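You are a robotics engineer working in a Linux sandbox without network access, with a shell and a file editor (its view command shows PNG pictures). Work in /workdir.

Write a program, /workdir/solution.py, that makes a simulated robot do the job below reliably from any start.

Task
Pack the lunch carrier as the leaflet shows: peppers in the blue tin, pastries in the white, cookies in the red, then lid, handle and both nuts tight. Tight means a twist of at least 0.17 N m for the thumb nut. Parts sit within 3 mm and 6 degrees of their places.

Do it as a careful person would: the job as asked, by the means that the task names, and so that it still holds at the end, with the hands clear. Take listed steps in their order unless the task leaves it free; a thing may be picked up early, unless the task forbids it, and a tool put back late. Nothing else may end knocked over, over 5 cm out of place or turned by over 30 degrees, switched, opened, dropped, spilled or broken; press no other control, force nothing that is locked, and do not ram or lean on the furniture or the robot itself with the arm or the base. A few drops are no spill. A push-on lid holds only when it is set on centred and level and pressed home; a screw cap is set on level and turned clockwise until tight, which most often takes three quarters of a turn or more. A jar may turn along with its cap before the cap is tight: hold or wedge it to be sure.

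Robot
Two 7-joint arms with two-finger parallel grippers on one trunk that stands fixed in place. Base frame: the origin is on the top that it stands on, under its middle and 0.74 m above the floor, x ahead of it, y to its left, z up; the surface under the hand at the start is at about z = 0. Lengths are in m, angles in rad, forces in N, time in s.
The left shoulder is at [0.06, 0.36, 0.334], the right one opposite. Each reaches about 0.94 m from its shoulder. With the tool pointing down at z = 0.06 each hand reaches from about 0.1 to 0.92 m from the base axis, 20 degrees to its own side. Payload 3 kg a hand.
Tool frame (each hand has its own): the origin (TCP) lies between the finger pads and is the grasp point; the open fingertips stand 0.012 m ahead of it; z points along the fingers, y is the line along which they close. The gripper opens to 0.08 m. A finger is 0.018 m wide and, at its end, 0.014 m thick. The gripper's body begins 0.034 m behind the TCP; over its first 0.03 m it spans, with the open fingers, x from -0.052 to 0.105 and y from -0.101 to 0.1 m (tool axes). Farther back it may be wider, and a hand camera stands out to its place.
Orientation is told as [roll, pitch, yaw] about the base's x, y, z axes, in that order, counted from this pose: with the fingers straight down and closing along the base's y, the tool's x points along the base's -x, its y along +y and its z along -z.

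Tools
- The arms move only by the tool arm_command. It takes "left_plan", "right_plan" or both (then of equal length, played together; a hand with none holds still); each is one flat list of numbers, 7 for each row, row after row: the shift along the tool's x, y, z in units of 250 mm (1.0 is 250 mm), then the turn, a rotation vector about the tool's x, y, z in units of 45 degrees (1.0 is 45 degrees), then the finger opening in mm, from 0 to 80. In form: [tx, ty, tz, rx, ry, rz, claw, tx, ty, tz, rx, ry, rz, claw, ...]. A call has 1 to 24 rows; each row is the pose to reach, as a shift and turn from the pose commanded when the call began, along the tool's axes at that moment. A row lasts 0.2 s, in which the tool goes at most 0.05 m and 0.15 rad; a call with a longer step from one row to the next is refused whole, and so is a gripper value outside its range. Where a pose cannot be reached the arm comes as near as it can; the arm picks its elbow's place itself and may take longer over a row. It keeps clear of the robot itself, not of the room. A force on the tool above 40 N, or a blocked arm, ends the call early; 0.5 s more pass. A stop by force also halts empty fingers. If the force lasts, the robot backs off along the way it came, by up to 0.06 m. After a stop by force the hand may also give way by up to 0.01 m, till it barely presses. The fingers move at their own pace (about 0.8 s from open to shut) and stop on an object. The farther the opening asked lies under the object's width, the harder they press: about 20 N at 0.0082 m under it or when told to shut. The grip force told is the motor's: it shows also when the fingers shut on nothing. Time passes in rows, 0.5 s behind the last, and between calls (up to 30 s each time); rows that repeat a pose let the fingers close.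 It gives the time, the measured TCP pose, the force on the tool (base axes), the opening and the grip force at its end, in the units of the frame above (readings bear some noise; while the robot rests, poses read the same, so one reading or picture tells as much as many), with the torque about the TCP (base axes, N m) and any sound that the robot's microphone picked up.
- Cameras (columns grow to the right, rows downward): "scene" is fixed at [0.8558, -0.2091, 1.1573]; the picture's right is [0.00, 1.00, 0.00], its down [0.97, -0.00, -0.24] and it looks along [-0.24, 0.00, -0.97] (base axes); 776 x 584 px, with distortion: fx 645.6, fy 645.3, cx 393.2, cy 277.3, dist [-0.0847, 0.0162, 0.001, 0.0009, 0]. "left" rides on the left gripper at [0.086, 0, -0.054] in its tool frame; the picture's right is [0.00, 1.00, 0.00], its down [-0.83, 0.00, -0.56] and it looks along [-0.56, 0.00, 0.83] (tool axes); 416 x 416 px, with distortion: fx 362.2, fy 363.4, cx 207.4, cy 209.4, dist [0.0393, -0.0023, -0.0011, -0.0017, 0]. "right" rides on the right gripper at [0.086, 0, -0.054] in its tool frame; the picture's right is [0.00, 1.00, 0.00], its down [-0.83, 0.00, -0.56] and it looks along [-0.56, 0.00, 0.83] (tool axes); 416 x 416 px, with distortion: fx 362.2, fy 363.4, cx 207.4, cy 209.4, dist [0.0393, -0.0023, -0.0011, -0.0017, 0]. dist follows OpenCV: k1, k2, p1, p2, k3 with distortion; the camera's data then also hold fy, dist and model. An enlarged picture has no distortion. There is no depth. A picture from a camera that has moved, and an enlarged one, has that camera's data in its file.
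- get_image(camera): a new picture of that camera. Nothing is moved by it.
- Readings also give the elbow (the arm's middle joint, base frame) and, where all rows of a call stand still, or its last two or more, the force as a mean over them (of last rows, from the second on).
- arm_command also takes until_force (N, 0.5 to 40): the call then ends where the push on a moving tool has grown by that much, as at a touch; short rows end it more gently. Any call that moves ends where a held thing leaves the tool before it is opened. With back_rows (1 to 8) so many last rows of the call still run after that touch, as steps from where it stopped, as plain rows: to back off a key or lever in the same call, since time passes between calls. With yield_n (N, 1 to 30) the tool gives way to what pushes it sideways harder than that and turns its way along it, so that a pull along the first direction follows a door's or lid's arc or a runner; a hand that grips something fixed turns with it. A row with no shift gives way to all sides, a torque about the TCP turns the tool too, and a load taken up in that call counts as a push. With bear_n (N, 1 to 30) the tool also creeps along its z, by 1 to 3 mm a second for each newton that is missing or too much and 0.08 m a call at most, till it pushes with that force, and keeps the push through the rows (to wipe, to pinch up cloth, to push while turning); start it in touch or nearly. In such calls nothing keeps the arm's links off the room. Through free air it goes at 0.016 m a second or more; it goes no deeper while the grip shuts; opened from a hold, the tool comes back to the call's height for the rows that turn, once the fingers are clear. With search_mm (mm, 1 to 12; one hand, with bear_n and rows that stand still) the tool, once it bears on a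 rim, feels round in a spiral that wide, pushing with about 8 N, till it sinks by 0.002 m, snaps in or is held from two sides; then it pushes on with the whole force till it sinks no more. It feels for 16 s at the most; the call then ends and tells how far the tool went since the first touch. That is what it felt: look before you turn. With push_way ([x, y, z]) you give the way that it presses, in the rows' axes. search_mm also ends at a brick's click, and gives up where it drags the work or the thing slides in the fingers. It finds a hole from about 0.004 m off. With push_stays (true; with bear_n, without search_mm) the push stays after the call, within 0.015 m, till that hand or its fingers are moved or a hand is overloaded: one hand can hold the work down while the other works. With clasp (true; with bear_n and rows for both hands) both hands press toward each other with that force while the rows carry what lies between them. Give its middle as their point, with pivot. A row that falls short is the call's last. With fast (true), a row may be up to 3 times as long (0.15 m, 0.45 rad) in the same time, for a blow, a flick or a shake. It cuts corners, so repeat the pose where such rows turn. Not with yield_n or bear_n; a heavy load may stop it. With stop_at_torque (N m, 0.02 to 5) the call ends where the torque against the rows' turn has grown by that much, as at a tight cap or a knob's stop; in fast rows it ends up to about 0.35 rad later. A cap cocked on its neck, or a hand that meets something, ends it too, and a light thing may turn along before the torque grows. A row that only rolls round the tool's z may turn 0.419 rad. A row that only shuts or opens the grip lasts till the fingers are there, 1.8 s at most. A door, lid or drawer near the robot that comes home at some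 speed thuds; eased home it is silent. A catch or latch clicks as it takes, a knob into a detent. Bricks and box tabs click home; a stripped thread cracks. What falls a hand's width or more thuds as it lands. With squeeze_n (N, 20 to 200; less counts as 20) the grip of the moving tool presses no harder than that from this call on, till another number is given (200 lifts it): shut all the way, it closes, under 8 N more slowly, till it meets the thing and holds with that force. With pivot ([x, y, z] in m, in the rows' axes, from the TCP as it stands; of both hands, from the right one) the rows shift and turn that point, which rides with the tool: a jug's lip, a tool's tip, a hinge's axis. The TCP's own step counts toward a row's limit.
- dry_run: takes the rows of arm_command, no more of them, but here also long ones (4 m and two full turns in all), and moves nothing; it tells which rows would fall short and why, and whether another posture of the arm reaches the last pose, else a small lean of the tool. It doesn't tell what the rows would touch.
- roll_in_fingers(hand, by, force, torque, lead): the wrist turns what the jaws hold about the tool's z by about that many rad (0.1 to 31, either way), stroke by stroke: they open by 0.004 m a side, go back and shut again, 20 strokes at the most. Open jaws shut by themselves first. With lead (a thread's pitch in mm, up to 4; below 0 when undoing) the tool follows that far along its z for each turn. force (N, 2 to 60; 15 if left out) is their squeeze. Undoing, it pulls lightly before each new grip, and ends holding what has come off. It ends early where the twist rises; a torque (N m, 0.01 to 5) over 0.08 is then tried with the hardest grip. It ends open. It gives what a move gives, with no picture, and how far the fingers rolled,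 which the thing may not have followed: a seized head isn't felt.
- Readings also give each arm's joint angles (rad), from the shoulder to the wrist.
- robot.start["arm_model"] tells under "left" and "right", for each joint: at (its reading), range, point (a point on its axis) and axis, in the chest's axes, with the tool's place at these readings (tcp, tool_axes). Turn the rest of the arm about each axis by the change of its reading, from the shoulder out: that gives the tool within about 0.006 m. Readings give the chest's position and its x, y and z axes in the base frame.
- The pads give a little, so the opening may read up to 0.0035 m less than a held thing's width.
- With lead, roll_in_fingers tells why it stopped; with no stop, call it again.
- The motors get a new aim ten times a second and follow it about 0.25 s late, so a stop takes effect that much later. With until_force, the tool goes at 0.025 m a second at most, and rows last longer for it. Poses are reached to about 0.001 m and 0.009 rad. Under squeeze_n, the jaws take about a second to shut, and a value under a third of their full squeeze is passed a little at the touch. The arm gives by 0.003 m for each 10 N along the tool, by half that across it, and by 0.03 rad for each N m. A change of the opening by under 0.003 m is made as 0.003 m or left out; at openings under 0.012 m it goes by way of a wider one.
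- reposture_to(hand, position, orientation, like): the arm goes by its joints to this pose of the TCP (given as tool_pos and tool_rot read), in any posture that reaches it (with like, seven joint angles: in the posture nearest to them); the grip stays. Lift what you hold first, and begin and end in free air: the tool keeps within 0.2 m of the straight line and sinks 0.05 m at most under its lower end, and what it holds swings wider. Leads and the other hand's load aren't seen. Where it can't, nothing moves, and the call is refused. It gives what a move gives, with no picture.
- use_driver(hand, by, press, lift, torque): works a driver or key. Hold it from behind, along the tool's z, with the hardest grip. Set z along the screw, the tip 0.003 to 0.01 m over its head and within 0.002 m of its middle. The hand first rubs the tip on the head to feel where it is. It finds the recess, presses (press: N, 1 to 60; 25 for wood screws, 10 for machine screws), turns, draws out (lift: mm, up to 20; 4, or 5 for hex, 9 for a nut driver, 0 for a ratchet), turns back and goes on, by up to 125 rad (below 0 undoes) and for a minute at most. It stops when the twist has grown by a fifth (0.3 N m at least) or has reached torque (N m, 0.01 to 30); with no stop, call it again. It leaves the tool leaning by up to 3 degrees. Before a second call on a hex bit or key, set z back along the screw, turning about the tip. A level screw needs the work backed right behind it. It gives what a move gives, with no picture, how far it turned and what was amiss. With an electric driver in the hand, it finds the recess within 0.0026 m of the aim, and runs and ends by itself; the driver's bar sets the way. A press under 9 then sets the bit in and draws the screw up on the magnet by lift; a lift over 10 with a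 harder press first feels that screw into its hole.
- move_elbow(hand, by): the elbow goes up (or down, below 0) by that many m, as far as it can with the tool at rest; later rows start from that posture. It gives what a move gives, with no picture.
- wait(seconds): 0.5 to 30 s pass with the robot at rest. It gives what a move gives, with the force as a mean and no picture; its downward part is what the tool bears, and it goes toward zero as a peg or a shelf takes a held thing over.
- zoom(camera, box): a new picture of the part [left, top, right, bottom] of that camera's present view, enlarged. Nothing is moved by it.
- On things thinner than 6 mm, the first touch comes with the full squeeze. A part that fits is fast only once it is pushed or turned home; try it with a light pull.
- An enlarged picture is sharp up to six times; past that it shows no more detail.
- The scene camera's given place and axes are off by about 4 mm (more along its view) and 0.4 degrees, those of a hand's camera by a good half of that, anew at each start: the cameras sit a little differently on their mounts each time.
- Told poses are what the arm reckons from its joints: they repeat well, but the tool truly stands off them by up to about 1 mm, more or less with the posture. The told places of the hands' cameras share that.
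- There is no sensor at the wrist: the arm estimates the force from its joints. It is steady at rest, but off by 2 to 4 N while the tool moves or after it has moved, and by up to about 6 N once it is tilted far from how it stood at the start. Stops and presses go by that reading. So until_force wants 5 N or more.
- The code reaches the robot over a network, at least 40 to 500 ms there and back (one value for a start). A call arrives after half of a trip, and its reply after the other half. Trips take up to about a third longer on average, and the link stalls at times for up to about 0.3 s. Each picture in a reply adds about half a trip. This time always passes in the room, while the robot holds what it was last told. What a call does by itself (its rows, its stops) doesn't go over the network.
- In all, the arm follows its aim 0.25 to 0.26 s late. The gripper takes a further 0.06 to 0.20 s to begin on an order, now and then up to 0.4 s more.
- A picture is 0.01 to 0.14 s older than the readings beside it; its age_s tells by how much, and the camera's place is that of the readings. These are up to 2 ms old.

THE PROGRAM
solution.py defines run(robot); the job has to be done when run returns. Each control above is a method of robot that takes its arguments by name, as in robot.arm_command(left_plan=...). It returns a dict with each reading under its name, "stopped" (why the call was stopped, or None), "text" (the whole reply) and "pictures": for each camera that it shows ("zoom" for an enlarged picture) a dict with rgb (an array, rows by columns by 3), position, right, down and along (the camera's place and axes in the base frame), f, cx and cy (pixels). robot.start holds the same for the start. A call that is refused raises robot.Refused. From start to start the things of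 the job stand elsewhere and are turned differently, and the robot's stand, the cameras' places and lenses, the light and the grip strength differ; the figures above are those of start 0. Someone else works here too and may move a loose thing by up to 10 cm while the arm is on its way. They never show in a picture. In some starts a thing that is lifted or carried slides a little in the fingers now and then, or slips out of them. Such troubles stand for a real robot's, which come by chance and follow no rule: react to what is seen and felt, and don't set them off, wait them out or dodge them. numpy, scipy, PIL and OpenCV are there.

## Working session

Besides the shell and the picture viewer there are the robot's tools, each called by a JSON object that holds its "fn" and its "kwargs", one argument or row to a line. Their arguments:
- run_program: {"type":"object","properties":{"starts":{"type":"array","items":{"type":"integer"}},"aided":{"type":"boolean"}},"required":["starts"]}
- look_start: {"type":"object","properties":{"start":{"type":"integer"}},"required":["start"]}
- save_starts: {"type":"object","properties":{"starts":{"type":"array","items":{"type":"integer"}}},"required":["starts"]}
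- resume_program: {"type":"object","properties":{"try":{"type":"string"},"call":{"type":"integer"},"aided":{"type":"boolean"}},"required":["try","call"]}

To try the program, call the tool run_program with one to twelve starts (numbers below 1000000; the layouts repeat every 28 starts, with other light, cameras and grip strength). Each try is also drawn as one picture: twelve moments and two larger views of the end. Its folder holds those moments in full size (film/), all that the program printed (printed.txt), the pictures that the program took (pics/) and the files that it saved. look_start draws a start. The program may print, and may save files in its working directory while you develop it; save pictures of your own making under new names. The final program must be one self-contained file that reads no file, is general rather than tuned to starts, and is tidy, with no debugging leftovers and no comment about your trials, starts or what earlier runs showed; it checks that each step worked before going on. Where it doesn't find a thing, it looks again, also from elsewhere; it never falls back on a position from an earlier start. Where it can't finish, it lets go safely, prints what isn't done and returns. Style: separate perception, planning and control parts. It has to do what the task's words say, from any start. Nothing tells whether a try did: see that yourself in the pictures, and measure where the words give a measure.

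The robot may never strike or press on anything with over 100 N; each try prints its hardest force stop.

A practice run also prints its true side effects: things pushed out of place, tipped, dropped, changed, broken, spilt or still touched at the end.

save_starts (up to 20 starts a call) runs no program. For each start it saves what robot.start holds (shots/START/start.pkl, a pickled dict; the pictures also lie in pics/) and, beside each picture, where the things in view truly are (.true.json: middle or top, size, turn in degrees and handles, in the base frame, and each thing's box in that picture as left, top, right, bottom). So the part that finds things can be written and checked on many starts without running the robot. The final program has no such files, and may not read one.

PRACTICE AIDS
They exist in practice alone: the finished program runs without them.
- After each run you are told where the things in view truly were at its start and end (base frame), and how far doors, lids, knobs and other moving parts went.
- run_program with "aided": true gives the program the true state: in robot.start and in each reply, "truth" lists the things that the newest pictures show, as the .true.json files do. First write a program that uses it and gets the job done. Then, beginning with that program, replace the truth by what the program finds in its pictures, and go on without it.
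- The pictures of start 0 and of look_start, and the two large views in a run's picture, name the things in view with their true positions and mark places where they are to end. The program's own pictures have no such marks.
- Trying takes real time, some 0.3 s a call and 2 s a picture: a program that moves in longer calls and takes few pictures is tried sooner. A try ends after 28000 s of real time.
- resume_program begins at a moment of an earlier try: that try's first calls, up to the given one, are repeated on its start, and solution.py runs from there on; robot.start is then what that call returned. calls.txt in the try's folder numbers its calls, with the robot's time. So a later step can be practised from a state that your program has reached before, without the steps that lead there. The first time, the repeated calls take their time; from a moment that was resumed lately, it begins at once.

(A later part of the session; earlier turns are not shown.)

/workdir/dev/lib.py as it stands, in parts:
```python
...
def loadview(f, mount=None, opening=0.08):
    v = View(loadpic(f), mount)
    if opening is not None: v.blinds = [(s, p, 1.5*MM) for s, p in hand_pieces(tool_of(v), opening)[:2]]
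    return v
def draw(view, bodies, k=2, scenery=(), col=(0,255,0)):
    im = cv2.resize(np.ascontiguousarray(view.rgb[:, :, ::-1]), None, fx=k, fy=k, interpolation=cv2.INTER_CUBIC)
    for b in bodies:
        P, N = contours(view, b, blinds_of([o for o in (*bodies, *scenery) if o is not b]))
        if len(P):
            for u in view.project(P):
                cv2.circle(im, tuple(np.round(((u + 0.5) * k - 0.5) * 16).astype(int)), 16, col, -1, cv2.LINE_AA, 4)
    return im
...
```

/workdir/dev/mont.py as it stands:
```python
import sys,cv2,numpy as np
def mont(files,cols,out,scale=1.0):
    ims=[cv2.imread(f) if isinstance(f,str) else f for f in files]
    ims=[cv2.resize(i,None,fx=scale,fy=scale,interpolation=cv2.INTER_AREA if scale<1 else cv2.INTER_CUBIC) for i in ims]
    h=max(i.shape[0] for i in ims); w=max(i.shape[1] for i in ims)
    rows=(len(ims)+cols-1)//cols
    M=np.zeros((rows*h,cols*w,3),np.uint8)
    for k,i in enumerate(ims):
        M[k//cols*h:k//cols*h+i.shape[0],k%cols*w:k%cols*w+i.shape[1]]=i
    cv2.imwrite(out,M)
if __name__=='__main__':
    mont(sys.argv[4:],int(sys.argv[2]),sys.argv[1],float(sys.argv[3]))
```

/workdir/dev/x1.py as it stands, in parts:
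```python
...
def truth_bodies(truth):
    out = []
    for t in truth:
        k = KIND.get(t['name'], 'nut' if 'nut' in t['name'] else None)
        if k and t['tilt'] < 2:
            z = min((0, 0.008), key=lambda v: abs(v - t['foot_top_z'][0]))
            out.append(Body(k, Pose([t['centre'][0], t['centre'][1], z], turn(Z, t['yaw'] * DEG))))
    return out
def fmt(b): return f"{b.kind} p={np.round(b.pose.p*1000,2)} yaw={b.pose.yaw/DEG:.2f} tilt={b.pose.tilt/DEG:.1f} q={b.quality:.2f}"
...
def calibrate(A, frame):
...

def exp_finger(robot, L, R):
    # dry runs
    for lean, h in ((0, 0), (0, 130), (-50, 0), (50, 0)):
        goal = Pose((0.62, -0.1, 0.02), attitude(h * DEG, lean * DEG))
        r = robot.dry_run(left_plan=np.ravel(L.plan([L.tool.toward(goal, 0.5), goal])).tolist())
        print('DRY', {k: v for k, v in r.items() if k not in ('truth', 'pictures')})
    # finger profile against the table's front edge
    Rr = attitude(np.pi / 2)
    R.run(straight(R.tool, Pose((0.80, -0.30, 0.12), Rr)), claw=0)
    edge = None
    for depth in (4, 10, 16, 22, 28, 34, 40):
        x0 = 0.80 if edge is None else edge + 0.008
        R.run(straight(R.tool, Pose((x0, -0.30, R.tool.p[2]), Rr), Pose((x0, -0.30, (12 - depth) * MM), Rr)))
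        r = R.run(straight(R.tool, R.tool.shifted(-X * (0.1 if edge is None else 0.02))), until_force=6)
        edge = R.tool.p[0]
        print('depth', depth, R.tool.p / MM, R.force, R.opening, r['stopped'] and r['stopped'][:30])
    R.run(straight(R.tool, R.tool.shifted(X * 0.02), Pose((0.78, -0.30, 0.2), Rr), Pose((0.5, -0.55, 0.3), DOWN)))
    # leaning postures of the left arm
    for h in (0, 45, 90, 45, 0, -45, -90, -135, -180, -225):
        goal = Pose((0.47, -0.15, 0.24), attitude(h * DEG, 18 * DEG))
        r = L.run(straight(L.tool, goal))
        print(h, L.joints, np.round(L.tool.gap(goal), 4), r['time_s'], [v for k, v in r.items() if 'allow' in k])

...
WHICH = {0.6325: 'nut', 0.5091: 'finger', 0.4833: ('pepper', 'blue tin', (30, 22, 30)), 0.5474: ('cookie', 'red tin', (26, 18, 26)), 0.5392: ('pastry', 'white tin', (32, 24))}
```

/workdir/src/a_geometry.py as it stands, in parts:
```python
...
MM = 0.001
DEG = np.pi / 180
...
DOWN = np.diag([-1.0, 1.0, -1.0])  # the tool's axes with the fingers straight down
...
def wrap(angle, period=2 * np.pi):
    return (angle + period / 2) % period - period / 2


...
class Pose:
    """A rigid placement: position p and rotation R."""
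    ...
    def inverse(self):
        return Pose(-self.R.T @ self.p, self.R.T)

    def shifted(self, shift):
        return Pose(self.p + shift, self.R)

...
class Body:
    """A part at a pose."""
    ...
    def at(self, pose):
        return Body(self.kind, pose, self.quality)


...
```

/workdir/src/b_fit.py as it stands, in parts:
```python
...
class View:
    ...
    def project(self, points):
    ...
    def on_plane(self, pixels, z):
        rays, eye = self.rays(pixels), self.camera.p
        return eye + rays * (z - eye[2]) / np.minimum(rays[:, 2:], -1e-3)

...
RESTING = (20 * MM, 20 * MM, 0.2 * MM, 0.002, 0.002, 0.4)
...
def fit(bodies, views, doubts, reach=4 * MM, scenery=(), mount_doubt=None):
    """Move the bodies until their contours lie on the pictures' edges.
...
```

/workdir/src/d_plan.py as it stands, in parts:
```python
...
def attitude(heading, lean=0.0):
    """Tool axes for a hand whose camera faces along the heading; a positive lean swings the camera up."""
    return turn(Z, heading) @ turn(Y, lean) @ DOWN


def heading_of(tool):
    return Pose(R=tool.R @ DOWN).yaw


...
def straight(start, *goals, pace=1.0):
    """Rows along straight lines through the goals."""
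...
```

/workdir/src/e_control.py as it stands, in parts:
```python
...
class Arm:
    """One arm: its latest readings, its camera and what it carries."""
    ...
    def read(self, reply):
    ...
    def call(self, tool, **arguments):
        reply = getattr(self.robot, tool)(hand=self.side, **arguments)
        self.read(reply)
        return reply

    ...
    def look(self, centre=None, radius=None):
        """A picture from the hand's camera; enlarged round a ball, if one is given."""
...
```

{"fn": "run_program", "kwargs": {
  "starts": [0,2,10,8,4],
  "aided": true
}}

```text
start 0: the program crashed; ended at 5 s after 3 calls; force stops 0; side effects: none; picture: runs/009_start0/film.png
truly, at the start (base frame, m): carrier frame middle [0.47, -0.183, 0.082], turned 16.0 degrees; blue food tin middle [0.604, -0.414, 0.036], turned 4.0 degrees; white food tin middle [0.617, -0.621, 0.03], turned 69.0 degrees; red food tin middle [0.377, -0.409, 0.026], turned 169.0 degrees; stuffed pepper middle [0.638, -0.098, 0.019], turned 173.0 degrees; stuffed pepper middle [0.564, -0.059, 0.029], turned 96.0 degrees; stuffed pepper middle [0.562, 0.189, 0.029], turned -83.0 degrees; stuffed pepper middle [0.544, 0.296, 0.019], turned 3.0 degrees; coiled pastry middle [0.565, 0.056, 0.019], turned 19.0 degrees; coiled pastry middle [0.397, 0.249, 0.019], turned -128.0 degrees; syrup cookie middle [0.48, -0.044, 0.019], turned 160.0 degrees; syrup cookie middle [0.479, 0.059, 0.019], turned 91.0 degrees; syrup cookie middle [0.494, 0.151, 0.019], turned 100.0 degrees; syrup cookie middle [0.477, 0.257, 0.019], turned -14.0 degrees; carrier lid middle [0.398, -0.55, 0.021], turned -179.0 degrees; carrier handle middle [0.409, 0.06, 0.03], turned 91.0 degrees
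truly, at the end (base frame, m): carrier frame middle [0.47, -0.183, 0.082], turned 16.0 degrees; blue food tin middle [0.604, -0.414, 0.036], turned 4.0 degrees; white food tin middle [0.617, -0.621, 0.03], turned 69.0 degrees; red food tin middle [0.377, -0.409, 0.026], turned 169.0 degrees; stuffed pepper middle [0.638, -0.098, 0.019], turned 173.0 degrees; stuffed pepper middle [0.564, -0.059, 0.029], turned 96.0 degrees; stuffed pepper middle [0.562, 0.189, 0.029], turned -83.0 degrees; stuffed pepper middle [0.544, 0.296, 0.019], turned 3.0 degrees; coiled pastry middle [0.565, 0.056, 0.019], turned 19.0 degrees; coiled pastry middle [0.397, 0.249, 0.019], turned -128.0 degrees; syrup cookie middle [0.48, -0.044, 0.019], turned 160.0 degrees; syrup cookie middle [0.479, 0.059, 0.019], turned 91.0 degrees; syrup cookie middle [0.494, 0.151, 0.019], turned 100.0 degrees; syrup cookie middle [0.477, 0.257, 0.019], turned -14.0 degrees; carrier lid middle [0.398, -0.55, 0.021], turned -179.0 degrees; carrier handle middle [0.409, 0.06, 0.03], turned 91.0 degrees
Traceback (most recent call last):
  File "solution.py", line 726, in run
    elif which == 'nut': exp_nut(robot, L, R, bodies)
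                         ~~~~~~~^^^^^^^^^^^^^^^^^^^^^
  File "solution.py", line 655, in exp_nut
    nut = [b for b in truth_bodies(t) if b.kind == 'nut'][0]
          ~~~~~~~~~~~~~~~~~~~~~~~~~~~~~~~~~~~~~~~~~~~~~~~^^^
IndexError: list index out of range

start 2: the program ran to its end; ended at 46 s after 30 calls; force stops 0; side effects: none; picture: runs/009_start2/film.png
truly, at the start (base frame, m): carrier frame middle [0.506, -0.17, 0.082], turned -153.0 degrees; blue food tin middle [0.576, -0.423, 0.036], turned -24.0 degrees; white food tin middle [0.658, -0.619, 0.03], turned 88.0 degrees; red food tin middle [0.341, -0.441, 0.023], turned 43.0 degrees; stuffed pepper middle [0.656, -0.1, 0.019], turned -179.0 degrees; stuffed pepper middle [0.657, 0.025, 0.029], turned -33.0 degrees; stuffed pepper middle [0.631, 0.21, 0.029], turned 49.0 degrees; stuffed pepper middle [0.653, 0.309, 0.019], turned -11.0 degrees; coiled pastry middle [0.542, -0.02, 0.019], turned 173.0 degrees; coiled pastry middle [0.555, 0.075, 0.019], turned 90.0 degrees; syrup cookie middle [0.478, -0.02, 0.019], turned 90.0 degrees; syrup cookie middle [0.478, 0.058, 0.019], turned 90.0 degrees; syrup cookie middle [0.412, 0.18, 0.019], turned 144.0 degrees; syrup cookie middle [0.401, 0.259, 0.019], turned -30.0 degrees; carrier lid middle [0.39, -0.616, 0.021], turned 82.0 degrees; carrier handle middle [0.408, 0.06, 0.03], turned 90.0 degrees
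truly, at the end (base frame, m): carrier frame middle [0.506, -0.17, 0.082], turned -153.0 degrees; blue food tin middle [0.576, -0.423, 0.036], turned -24.0 degrees; white food tin middle [0.658, -0.619, 0.03], turned 88.0 degrees; red food tin middle [0.341, -0.441, 0.023], turned 43.0 degrees; stuffed pepper middle [0.656, -0.1, 0.019], turned -179.0 degrees; stuffed pepper middle [0.657, 0.025, 0.029], turned -33.0 degrees; stuffed pepper middle [0.631, 0.21, 0.029], turned 49.0 degrees; stuffed pepper middle [0.653, 0.309, 0.019], turned -11.0 degrees; coiled pastry middle [0.542, -0.02, 0.019], turned 173.0 degrees; coiled pastry middle [0.555, 0.075, 0.019], turned 90.0 degrees; syrup cookie middle [0.478, -0.02, 0.019], turned 90.0 degrees; syrup cookie middle [0.478, 0.058, 0.019], turned 90.0 degrees; syrup cookie middle [0.412, 0.18, 0.019], turned 144.0 degrees; syrup cookie middle [0.401, 0.259, 0.019], turned -30.0 degrees; carrier lid middle [0.39, -0.616, 0.021], turned 82.0 degrees; carrier handle middle [0.408, 0.06, 0.03], turned 90.0 degrees
DRY {'stopped': None, 'text': 'every row is in reach', 'every row is in reach': ''}
DRY {'stopped': None, 'text': 'left hand would fall short: row 2 (row 2: joint 7 at its end (1 is at the shoulder); short by 0.049 m and 0.244 rad; another posture of the arm reaches the last pose)', 'left hand would fall short': 'row 2 (row 2: joint 7 at its end (1 is at the shoulder); short by 0.049 m and 0.244 rad; another posture of the arm reaches the last pose)'}
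DRY {'stopped': None, 'text': 'every row is in reach', 'every row is in reach': ''}
DRY {'stopped': None, 'text': 'left hand would fall short: row 2 (row 2: the arm is stretched; short by 0.074 m and 0.14 rad; no clear posture reaches the last pose from here)', 'left hand would fall short': 'row 2 (row 2: the arm is stretched; short by 0.074 m and 0.14 rad; no clear posture reaches the last pose from here)'}
depth 4 [ 733.4 -300.2    7.6] [ 0.9 -2.2 -2.2] 0.0 stopped in row 3 (right hand):
depth 10 [ 733.4 -300.2    2.1] [ 1.6 -1.6 -3.2] 0.0 stopped in row 1 (right hand):
depth 16 [ 733.3 -299.6   -5.3] [ 1.5 -1.  -2.8] 0.0 stopped in row 1 (right hand):
depth 22 [ 735.6 -300.3   -7.4] [ 0.2 -1.  -0.1] 0.0 stopped in row 1 (right hand):
depth 28 [ 740.7 -300.3  -16.1] [2.  2.  0.2] 0.0 stopped in row 1 (right hand):
depth 34 [ 744.2 -299.5  -23.2] [ 1.1 -0.7 -1.2] 0.0 stopped in row 1 (right hand):
depth 40 [ 746.2 -300.   -26.5] [ 1.6 -1.6  1.9] 0.0 stopped in row 1 (right hand):
0 [0.532 0.562 0.374 1.529 0.047 1.285 0.85 ] [0.0008 0.0054] 28.9 [[4.887, -1.222]]
45 [0.567 0.424 0.291 1.766 0.237 0.967 1.489] [0.0014 0.0075] 31.5 [[5.76, -0.698]]
90 [ 1.211  0.342 -0.368  1.951  0.524  0.688  2.07 ] [0.0011 0.0046] 33.5 [[6.283, 0.0]]
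45 [ 1.031  0.421 -0.239  1.752  0.478  1.028  1.335] [0.0009 0.0088] 35.4 [[5.76, -0.873]]
0 [ 0.937  0.539 -0.134  1.52   0.307  1.318  0.702] [0.0008 0.002 ] 37.2 [[4.538, -1.396]]
-45 [ 0.946  0.613 -0.082  1.379  0.073  1.461  0.066] [0.0004 0.0052] 39.0 [[4.014, -2.094]]
-90 [ 0.942  0.572  0.003  1.454 -0.185  1.381 -0.565] [0.0008 0.0043] 40.8 [[3.316, -2.793]]
-135 [ 0.888  0.447  0.094  1.693 -0.398  1.1   -1.185] [0.0006 0.0053] 42.5 [[2.618, -3.84]]
-180 [ 0.78   0.339  0.168  1.915 -0.456  0.75  -1.892] [0.0006 0.0045] 44.3 [[1.92, -4.712]]
-225 [ 0.522  0.319  0.384  2.019 -0.288  0.532 -2.829] [0.0004 0.0052] 46.1 [[1.222, -5.76]]

start 10: the program ran to its end; ended at 70 s after 49 calls; force stops 0; side effects: none; picture: runs/009_start10/film.png
truly, at the start (base frame, m): carrier frame middle [0.47, -0.08, 0.082], turned 90.0 degrees; blue food tin middle [0.636, -0.246, 0.036], turned 45.0 degrees; white food tin middle [0.611, -0.514, 0.03], turned -33.0 degrees; red food tin middle [0.403, -0.296, 0.026], turned -14.0 degrees; stuffed pepper middle [0.662, 0.053, 0.029], turned -100.0 degrees; stuffed pepper middle [0.651, 0.162, 0.029], turned -125.0 degrees; stuffed pepper middle [0.639, 0.327, 0.029], turned -42.0 degrees; stuffed pepper middle [0.535, 0.308, 0.029], turned 1.0 degrees; coiled pastry middle [0.555, 0.085, 0.019], turned 90.0 degrees; coiled pastry middle [0.554, 0.196, 0.019], turned 159.0 degrees; syrup cookie middle [0.478, 0.08, 0.019], turned 90.0 degrees; syrup cookie middle [0.478, 0.158, 0.019], turned 90.0 degrees; syrup cookie middle [0.46, 0.222, 0.019], turned -154.0 degrees; syrup cookie middle [0.503, 0.387, 0.011], turned -82.0 degrees; carrier lid middle [0.411, -0.463, 0.021], turned 113.0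 degrees; carrier handle middle [0.385, 0.136, 0.03], turned 108.0 degrees
truly, at the end (base frame, m): carrier frame middle [0.47, -0.08, 0.082], turned 90.0 degrees; blue food tin middle [0.636, -0.246, 0.036], turned 45.0 degrees; white food tin middle [0.611, -0.514, 0.03], turned -33.0 degrees; red food tin middle [0.403, -0.296, 0.026], turned -14.0 degrees; stuffed pepper middle [0.546, -0.099, 0.02], turned 62.0 degrees; stuffed pepper middle [0.651, 0.162, 0.029], turned -125.0 degrees; stuffed pepper middle [0.639, 0.327, 0.029], turned -42.0 degrees; stuffed pepper middle [0.535, 0.308, 0.029], turned 1.0 degrees; coiled pastry middle [0.555, 0.085, 0.019], turned 90.0 degrees; coiled pastry middle [0.554, 0.196, 0.019], turned 159.0 degrees; syrup cookie middle [0.478, 0.08, 0.019], turned 90.0 degrees; syrup cookie middle [0.478, 0.158, 0.019], turned 90.0 degrees; syrup cookie middle [0.46, 0.222, 0.019], turned -154.0 degrees; syrup cookie middle [0.503, 0.387, 0.011], turned -82.0 degrees; carrier lid middle [0.411, -0.463, 0.021], turned 113.0 degrees; carrier handle middle [0.385, 0.136, 0.03], turned 108.0 degrees
right mount [-0.0861  0.7301 -3.2394] [ 0.2094 -0.0064  0.0005] frame p=[468.72 -80.32  -0.03] yaw=90.03 tilt=0.0 q=0.64 [array([0.1427, 0.3931]), array([-0.1206, -0.1993]), array([-0.0057,  0.1193])]
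pepper p=[661.52  53.4    8.15] yaw=-99.98 tilt=0.0 q=0.74
under -1 0.04 0.1
under 2 0.038 4.3
under 5 0.0371 11.2
under 9 0.0362 21.0
in hand shift [0.1983 1.0013 0.3072] pepper p=[ 613.12 -174.17  217.42] yaw=-123.17 tilt=5.8 q=0.27
blue tin p=[ 636.09 -246.54    8.37] yaw=45.03 tilt=0.0 q=0.65
down [-0.8383 -0.1151  0.177 ] [-0.7  0.5  0.5] None
DROP 30 (-22.7, 22.7) [-24.5094  24.6695   2.7367] pepper p=[ 601.59 -245.47   11.49] yaw=0.01 tilt=7.2 q=0.25
pepper p=[650.45 162.87   8.07] yaw=-124.86 tilt=0.0 q=0.72
under 4 0.0355 0.2
in hand shift [-1.1204 -0.4482 -0.6855] pepper p=[683.03  92.85  16.18] yaw=-124.99 tilt=1.4 q=0.10
blue tin p=[ 636.36 -245.65    8.77] yaw=44.88 tilt=0.0 q=0.00
down [ 0.0615  0.809  -0.917 ] [ 0.5 -1.   1.3] None
DROP 22 (-22.7, -22.7) [-24.8048 -26.0739   3.0226] pepper p=[ 635.07 -281.8    11.89] yaw=0.01 tilt=6.5 q=0.18
pepper p=[533.69 308.96   8.08] yaw=0.92 tilt=0.0 q=0.76
under -1 0.0406 0.0
under 2 0.0374 0.0
under 5 0.0346 0.0
under 9 0.0305 0.1
in hand shift [0.9213 0.4378 0.7312] pepper p=[ 632.42 -252.34  -74.08] yaw=-118.07 tilt=2.7 q=0.15
blue tin p=[ 634.55 -247.15    8.84] yaw=44.16 tilt=0.1 q=0.65
down [-0.2561 -0.3092 -0.4327] [-0.3  0.7 -0.2] None
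DROP 30 (22.7, 22.7) [24.7218 24.6146  3.4654] pepper p=[ 634.83 -210.54   12.33] yaw=-0.00 tilt=11.9 q=0.20

start 8: the program ran to its end; ended at 68 s after 49 calls; force stops 0; side effects: hw lunch cookie0 broken; hw lunch cookie3 broken; picture: runs/009_start8/film.png
truly, at the start (base frame, m): carrier frame middle [0.451, -0.14, 0.082], turned -178.0 degrees; blue food tin middle [0.638, -0.343, 0.036], turned -81.0 degrees; white food tin middle [0.633, -0.627, 0.03], turned -130.0 degrees; red food tin middle [0.384, -0.382, 0.026], turned -84.0 degrees; stuffed pepper middle [0.664, -0.1, 0.019], turned 22.0 degrees; stuffed pepper middle [0.7, 0.06, 0.019], turned -85.0 degrees; stuffed pepper middle [0.65, 0.125, 0.029], turned -75.0 degrees; stuffed pepper middle [0.643, 0.258, 0.029], turned 100.0 degrees; coiled pastry middle [0.577, -0.003, 0.019], turned -112.0 degrees; coiled pastry middle [0.41, 0.25, 0.019], turned -57.0 degrees; syrup cookie middle [0.478, -0.02, 0.019], turned 90.0 degrees; syrup cookie middle [0.458, 0.059, 0.019], turned 145.0 degrees; syrup cookie middle [0.571, 0.137, 0.019], turned -74.0 degrees; syrup cookie middle [0.54, 0.076, 0.019], turned -13.0 degrees; carrier lid middle [0.424, -0.629, 0.021], turned -96.0 degrees; carrier handle middle [0.408, 0.06, 0.03], turned 90.0 degrees
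truly, at the end (base frame, m): carrier frame middle [0.451, -0.14, 0.082], turned -178.0 degrees; blue food tin middle [0.638, -0.343, 0.036], turned -81.0 degrees; white food tin middle [0.633, -0.627, 0.03], turned -130.0 degrees; red food tin middle [0.378, -0.386, 0.026], turned -87.0 degrees; stuffed pepper middle [0.664, -0.1, 0.019], turned 22.0 degrees; stuffed pepper middle [0.7, 0.06, 0.019], turned -85.0 degrees; stuffed pepper middle [0.65, 0.125, 0.029], turned -75.0 degrees; stuffed pepper middle [0.643, 0.258, 0.029], turned 100.0 degrees; coiled pastry middle [0.577, -0.003, 0.019], turned -112.0 degrees; coiled pastry middle [0.41, 0.25, 0.019], turned -57.0 degrees; syrup cookie middle [-14.106, 16.595, -60.729], turned 90.0 degrees; syrup cookie middle [0.354, -0.364, 0.021], turned 72.0 degrees; syrup cookie middle [0.571, 0.137, 0.019], turned -74.0 degrees; syrup cookie middle [-14.108, 19.594, -60.729], turned -14.0 degrees; carrier lid middle [0.424, -0.629, 0.021], turned -96.0 degrees; carrier handle middle [0.408, 0.06, 0.03], turned 90.0 degrees
right mount [-0.8589 -0.3981 -2.1116] [0.1182 0.0532 0.0925] frame p=[ 450.94 -140.75   -0.01] yaw=-177.95 tilt=0.0 q=0.58 [array([-0.2817,  0.4426]), array([ 0.4722, -0.1515]), array([-0.2677, -0.2529])]
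cookie p=[478.07 -20.64   7.65] yaw=89.60 tilt=0.1 q=0.70
under -1 0.041 0.2
under 2 0.0376 0.1
under 5 0.0347 0.0
under 9 0.0307 0.0
in hand shift [ 1.0385  0.6726 -0.1429] cookie p=[ 364.47 -406.31  142.89] yaw=110.69 tilt=7.9 q=0.35
red tin p=[ 383.84 -383.03    8.03] yaw=-84.27 tilt=0.0 q=0.74
down [-0.4737 -0.1359  0.6108] [ 0.6 -0.8 -0.1] None
DROP 26 (22.7, -22.7) [ 19.7093 -22.7563   3.108 ] cookie p=[ 364.44 -406.38   11.15] yaw=-0.00 tilt=4.2 q=0.21
cookie p=[458.26  58.16   7.62] yaw=144.96 tilt=0.1 q=0.73
under 4 0.0382 19.6
in hand shift [-1.6262 -0.8398 -0.2992] cookie p=[ 359.34 -365.26  141.94] yaw=75.76 tilt=2.5 q=0.84
red tin p=[ 384.93 -384.54    8.08] yaw=-83.66 tilt=0.1 q=0.79
down [ 0.1022 -0.5706 -0.285 ] [ 0.4 -0.5  0.2] None
DROP 18 (-22.7, -22.7) [-20.2663 -23.7549   3.2149] cookie p=[ 357.9  -365.88   11.29] yaw=-0.01 tilt=8.4 q=0.30
cookie p=[539.94  75.12   7.59] yaw=-13.35 tilt=0.1 q=0.75
under -1 0.0407 0.0
under 2 0.0388 4.1
under 5 0.0338 2.4
under 9 0.0308 0.0
in hand shift [-1.8425 -0.2767  1.0128] cookie p=[ 405.03 -404.84  140.63] yaw=97.62 tilt=5.0 q=0.22
red tin p=[ 382.73 -385.71    8.05] yaw=-86.19 tilt=0.0 q=0.20
down [-0.3372 -0.1953  0.7613] [ 0.5 -0.2  1.6] STOP
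DROP 26 (22.7, 22.7) [20.2972 21.4712  3.1594] cookie p=[ 404.64 -405.56   11.21] yaw=0.00 tilt=5.3 q=0.11

start 4: the program ran to its end; ended at 50 s after 34 calls; force stops 0; side effects: hw lunch pastry0 broken; picture: runs/009_start4/film.png
truly, at the start (base frame, m): carrier frame middle [0.539, -0.178, 0.082], turned -128.0 degrees; blue food tin middle [0.636, -0.357, 0.036], turned -2.0 degrees; white food tin middle [0.647, -0.605, 0.03], turned -61.0 degrees; red food tin middle [0.448, -0.393, 0.026], turned 92.0 degrees; stuffed pepper middle [0.704, -0.048, 0.019], turned 91.0 degrees; stuffed pepper middle [0.667, 0.244, 0.029], turned 172.0 degrees; stuffed pepper middle [0.645, 0.07, 0.029], turned -179.0 degrees; stuffed pepper middle [0.534, 0.328, 0.021], turned -169.0 degrees; coiled pastry middle [0.555, -0.015, 0.019], turned 90.0 degrees; coiled pastry middle [0.555, 0.075, 0.019], turned 90.0 degrees; syrup cookie middle [0.463, -0.028, 0.019], turned -44.0 degrees; syrup cookie middle [0.488, 0.05, 0.019], turned 141.0 degrees; syrup cookie middle [0.628, 0.153, 0.019], turned 126.0 degrees; syrup cookie middle [0.41, 0.259, 0.019], turned -28.0 degrees; carrier lid middle [0.413, -0.58, 0.021], turned -73.0 degrees; carrier handle middle [0.408, 0.06, 0.03], turned 90.0 degrees
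truly, at the end (base frame, m): carrier frame middle [0.539, -0.178, 0.082], turned -128.0 degrees; blue food tin middle [0.636, -0.357, 0.036], turned -2.0 degrees; white food tin middle [0.641, -0.595, 0.03], turned -62.0 degrees; red food tin middle [0.448, -0.393, 0.026], turned 92.0 degrees; stuffed pepper middle [0.704, -0.048, 0.019], turned 91.0 degrees; stuffed pepper middle [0.667, 0.244, 0.029], turned 172.0 degrees; stuffed pepper middle [0.645, 0.07, 0.029], turned -179.0 degrees; stuffed pepper middle [0.534, 0.328, 0.021], turned -169.0 degrees; coiled pastry middle [0.555, -0.016, 0.019], turned 92.0 degrees; coiled pastry middle [0.628, -0.57, 0.025], turned -1.0 degrees; syrup cookie middle [0.463, -0.028, 0.019], turned -44.0 degrees; syrup cookie middle [0.488, 0.05, 0.019], turned 141.0 degrees; syrup cookie middle [0.628, 0.153, 0.019], turned 126.0 degrees; syrup cookie middle [0.41, 0.259, 0.019], turned -28.0 degrees; carrier lid middle [0.413, -0.58, 0.021], turned -73.0 degrees; carrier handle middle [0.408, 0.06, 0.03], turned 90.0 degrees
right mount [-1.3767  1.7439  0.4853] [ 0.3193 -0.0401  0.0907] frame p=[ 539.49 -178.44   -0.01] yaw=-128.37 tilt=0.1 q=0.66 [array([ 0.3121, -0.0023]), array([-0.7792,  0.1157]), array([0.4419, 0.2022])]
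pastry p=[556.56 -14.12   8.4 ] yaw=90.00 tilt=0.0 q=0.89
under -1 0.051 0.0
under 2 0.0482 0.1
under 5 0.0449 2.8
under 9 0.0378 20.7
in hand shift [ 0.9024 -0.1957  0.3838] pastry p=[ 660.87 -629.56  139.4 ] yaw=179.39 tilt=1.7 q=0.22
white tin p=[ 646.74 -604.87    8.14] yaw=-61.34 tilt=0.0 q=0.74
down [ 0.075   0.28   -0.5388] [2.3 0.8 2.5] None
DROP 32 (27.7, 0) [27.3439 -0.3957  2.4515] pastry p=[ 659.72 -628.77   11.11] yaw=-0.00 tilt=0.1 q=0.11
pastry p=[556.41  75.93   8.4 ] yaw=90.00 tilt=0.0 q=0.89
under 4 0.0465 1.3
in hand shift [-2.9999  1.0879  1.1356] pastry p=[ 635.69 -584.18  133.01] yaw=-1.00 tilt=6.8 q=0.76
white tin p=[ 648.47 -606.54    8.73] yaw=-61.45 tilt=0.1 q=0.80
down [0.1392 0.4883 0.3271] [2.9 1.7 0.1] None
DROP 24 (-27.7, 0) [-30.1426  -0.3555   3.1043] pastry p=[ 633.31 -581.07   11.89] yaw=-0.00 tilt=5.9 q=0.11
```

View /workdir/runs/009_start8/film.png

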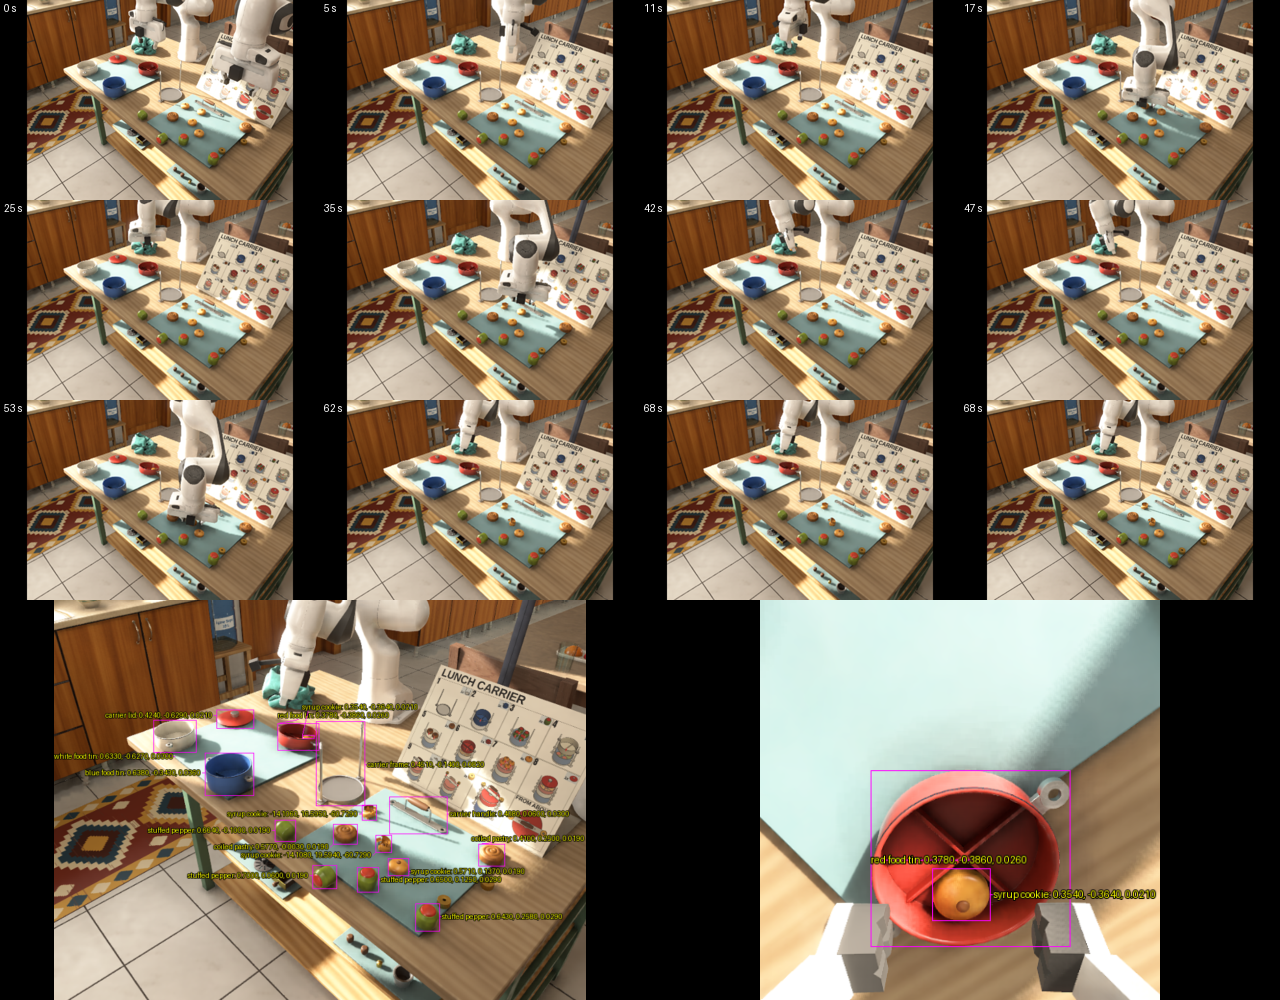

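```bash
cd /workdir; ls runs/009_start8/pics runs/009_start4/pics runs/009_start10/pics| grep png | tr '\n' ' '; python3 dev/mont.py v/a.png 5 0.7 $(ls runs/009_start8/pics/*zoom.png | tail -15) $(ls runs/009_start4/pics/*zoom.png | tail -10)
```

```text
000_left.png 000_right.png 000_scene.png 003_zoom.png 006_zoom.png 008_zoom.png 011_zoom.png 020_zoom.png 021_zoom.png 026_zoom.png 027_zoom.png 029_zoom.png 034_zoom.png 035_zoom.png 040_zoom.png 041_zoom.png 044_zoom.png 052_zoom.png 053_zoom.png 059_zoom.png 060_zoom.png 000_left.png 000_right.png 000_scene.png 004_zoom.png 006_zoom.png 009_zoom.png 011_zoom.png 020_zoom.png 022_zoom.png 026_zoom.png 027_zoom.png 030_zoom.png 035_zoom.png 036_zoom.png 040_zoom.png 041_zoom.png 000_left.png 000_right.png 000_scene.png 004_zoom.png 006_zoom.png 009_zoom.png 011_zoom.png 020_zoom.png 021_zoom.png 025_zoom.png 026_zoom.png 029_zoom.png 034_zoom.png 035_zoom.png 040_zoom.png 041_zoom.png 043_zoom.png 052_zoom.png 053_zoom.png 058_zoom.png 059_zoom.png 
```

View /workdir/v/a.png

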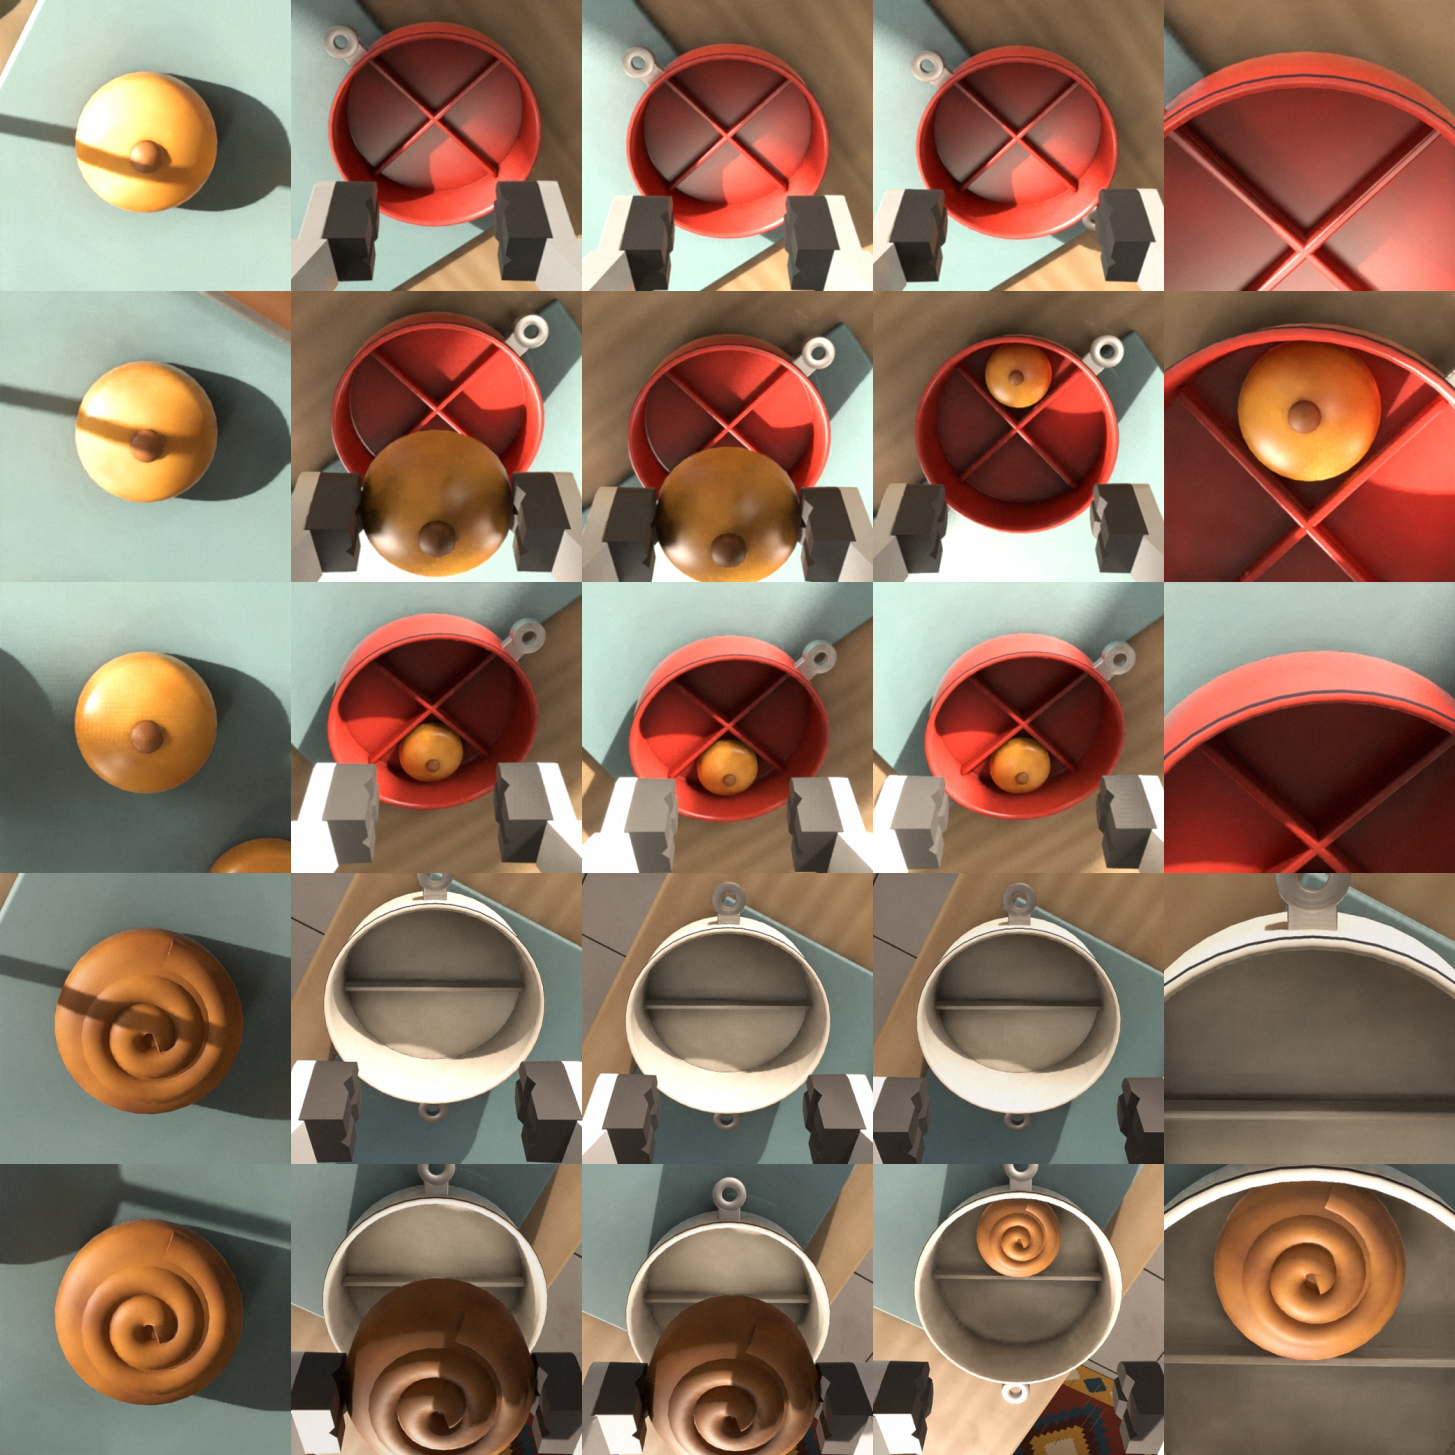

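```bash
cd /workdir; python3 - <<'EOF'
import json
for s in (0,2,4,8,10,22):
    t=json.load(open(f'runs/008_start{s}/truth.json'))
    print(s,[(k,a['name'],a['centre'],a['tilt']) for k in ('l2',) for a in t[k] if 'nut' in a['name']])
EOF
python3 - <<'EOF'
s=open('/workdir/dev/x1.py').read()
s=s[:s.index('def exp_finger')]
s+='''
def extra(r):
    return [l for l in r['text'].splitlines() if not l.startswith(('left', 'right', 'chest', 'time'))]
def approach(L, item, h, w, heading=-30):
    g = Pose(item.pose.p + Z * h * MM, attitude(heading * DEG, 0))
    pre = g.shifted(Z * 0.06)
    L.run(straight(L.tool, Pose((*L.tool.p[:2], max(L.tool.p[2], 0.1)), L.tool.R), Pose((*pre.p[:2], 0.1), g.R), g.shifted(Z * 0.03)) + [g, g], claw=(w + 16) * MM)
HW = {'pepper': (33, 39.2), 'cookie': (15.5, 40), 'pastry': (18, 50)}
def exp_stairs(robot, L, R, bodies, plan):
    R.run(straight(R.tool, Pose((0.5, -0.55, 0.3), DOWN)))
    L.run(straight(L.tool, Pose((0.55, 0.15, 0.25), DOWN)))
    for food, n, asks, limit in plan:
        item = [b for b in bodies if b.kind == food][n]
        h, w = HW[food]
        approach(L, item, h, w)
        print(food, n)
        for a in asks:
            if a == 'sq': r = L.run([0.0, 0.0], squeeze_n=20)
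            else: r = L.run([(w + 4) * MM, a * MM])
            first = (round(L.opening / MM, 1), L.squeeze, extra(r))
            if L.squeeze > 0.8:
                r = robot.wait(seconds=1.0); L.read(r)
                first += ((round(L.opening / MM, 1), L.squeeze, extra(r)),)
            print('  ', a, *first)
            if L.squeeze > limit or extra(r): break
        r = L.run(straight(L.tool, L.tool.shifted(Z * 0.03), L.tool.shifted(Z * 0.03)))
        print('   lifted', round(L.opening / MM, 1), L.squeeze, extra(r))
        L.run(straight(L.tool, L.tool.shifted(-Z * 0.0295), pace=0.4) + [(w + 12) * MM])

def exp_nut(robot, L, R, bodies):
    frame = [b for b in bodies if b.kind == 'frame'][0]
    R.run(straight(R.tool, Pose((0.5, -0.55, 0.3), DOWN)))
    nut = Body('nut', Pose(NUT))
    calibrate(L, frame)
    for h, last in ((0, False), (-90, True)):
        g = Pose(nut.pose.p + Z * 15 * MM, attitude(h * DEG))
        L.run(straight(L.tool, g.shifted(Z * (0.02 if last else 0.2)), g.shifted(Z * (0.02 if last else 0.06))), claw=0.04)
        v = L.look(nut.centre, 0.025)
        fit([nut], [v], [RESTING]); print(fmt(nut))
        g = Pose(nut.pose.p + Z * 15 * MM, attitude(h * DEG))
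        L.run(straight(L.tool, g, pace=0.5) + [g, 0.0] + ([] if last else [0.04]))
        print('grip', L.opening, L.squeeze)
    held = nut.at(nut.pose)
    rod = frame.pose(np.array([70, 0, 165]) * MM)
    h = frame.pose.yaw; h = wrap(h + 50 * DEG, np.pi) - 50 * DEG
    hover = Pose(rod + Z * (15 + 8) * MM, attitude(h))
    L.run(straight(L.tool, L.tool.shifted(Z * 0.2), hover.shifted(Z * 0.03), hover) + [hover])
    v = L.look(L.tool((0, 0, 0.015)), 0.03)
    held.pose = Pose(L.tool((0, 0, 0.015)))
    fit([held], [v], [(2*MM,2*MM,1*MM,0.05,0.05,0.05)], reach=2*MM); print('in hand', L.tool.inverse()(held.pose.p) / MM, fmt(held))
    r = L.run(straight(L.tool, hover.shifted(-Z * 0.016), pace=0.2), until_force=5)
    print('touch', L.tool.p / MM, rod / MM, L.force, r['stopped'])
    L.look(L.tool((0, 0, 0.015)), 0.03)
    for k in range(2):
        r = L.call('roll_in_fingers', by=(7, 20)[k], force=20, torque=0.25, lead=1.0)
        print('roll', r['time_s'], L.tool.p / MM, heading_of(L.tool) / DEG, L.opening, L.force, L.torque, r['stopped'], extra(r))
        L.look(L.tool((0, 0, 0.015)), 0.03)

def run(robot):
    L, R = Arm(robot, 'left'), Arm(robot, 'right'); L.other, R.other = R, L
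    bodies = truth_bodies(robot.start['truth'])
    key = round(robot.start['left_tool_pos'][0], 3)
    which = WHICH[min(WHICH, key=lambda k: abs(k - key))]
    if which == 'nut': exp_nut(robot, L, R, bodies)
    else: exp_stairs(robot, L, R, bodies, which)
'''
open('/workdir/dev/x2.py','w').write(s)
EOF
```

```text
0 []
2 []
4 []
8 []
10 []
22 []
```

```bash
cd /workdir; python3 - <<'EOF'
import sys; sys.path.insert(0,'dev')
from lib import *
v=loadview('shots/0/pics/000_scene.png',opening=None)
p=v.on_plane([(589,283)],0.02)[0]; print(p)
vs=[loadview(f) for f in sorted(glob.glob('runs/008_start0/pics/00[269]_left.png'))]
b=Body('nut',Pose((p[0],p[1],0.008))); fit([b],vs,[RESTING],reach=8*MM); print(fmt(b))
print([a['name'] for a in json.load(open('runs/008_start0/truth.json'))['l3']])
EOF
```

```text
[0.5859 0.1483 0.02  ]
nut p=[583.41 146.04   8.  ] yaw=0.00 tilt=0.0 q=0.27
['carrier frame', 'blue food tin', 'white food tin', 'red food tin', 'stuffed pepper', 'stuffed pepper', 'stuffed pepper', 'stuffed pepper', 'coiled pastry', 'coiled pastry', 'syrup cookie', 'syrup cookie', 'syrup cookie', 'syrup cookie', 'carrier lid', 'carrier handle']
```

```bash
cd /workdir; python3 - <<'EOF'
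import sys; sys.path.insert(0,'dev')
from lib import *
vs=[loadview(f) for f in sorted(glob.glob('runs/008_start0/pics/00[269]_left.png'))]
b=Body('nut',Pose((0.5834,0.146,0.008)))
ims=[]
for v in vs:
    u=v.project(b.centre)[0]*5; im=draw(v,[b],5); ims.append(im[int(u[1])-130:int(u[1])+130,int(u[0])-130:int(u[0])+130])
mont(ims,3,'v/a.png')
EOF
```

```text
(no output)
```

View /workdir/v/a.png

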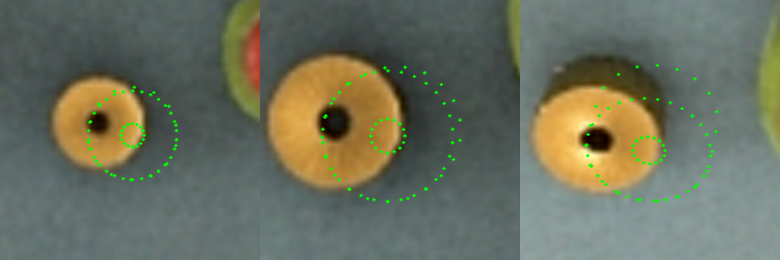

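```bash
cd /workdir; cat >> dev/x2.py <<'EOF'
NUT = (0.581, 0.1365, 0.008)
WHICH = {0.6325: 'nut',
  0.5474: [('cookie', 0, (40.5, 40, 39.5, 39, 38.5, 38, 37.5, 37, 36, 35), 30), ('cookie', 1, (40.5, 40, 39.5, 39, 38.5, 38, 37.5, 37, 36, 35), 30), ('cookie', 2, (40, 39.6, 39.2, 38.8, 38.4), 1.0), ('cookie', 3, ('sq',), 30)],
  0.5392: [('pastry', 0, (50, 49, 48, 47, 46, 45, 44, 43, 42), 30), ('pastry', 1, (49, 48, 47, 46), 2), ('pepper', 0, (40, 39, 38, 37, 36, 35, 33, 31, 'sq'), 30), ('cookie', 0, (40, 39.5, 39, 38.5, 38, 37.5), 30)],
  0.4833: [('cookie', 0, (39.5, 39, 39, 39, 38.5, 38.5, 38.5, 38, 38), 30), ('cookie', 1, (39.5, 39, 39, 39, 38.5, 38.5, 38.5, 38, 38), 30), ('pepper', 0, (39, 38, 37, 36), 30), ('pastry', 0, (49, 48, 47, 46), 30)]}
EOF
cat src/[a-e]_*.py dev/x2.py > solution.py; python3 -c "import solution"
```

```text
(no output)
```

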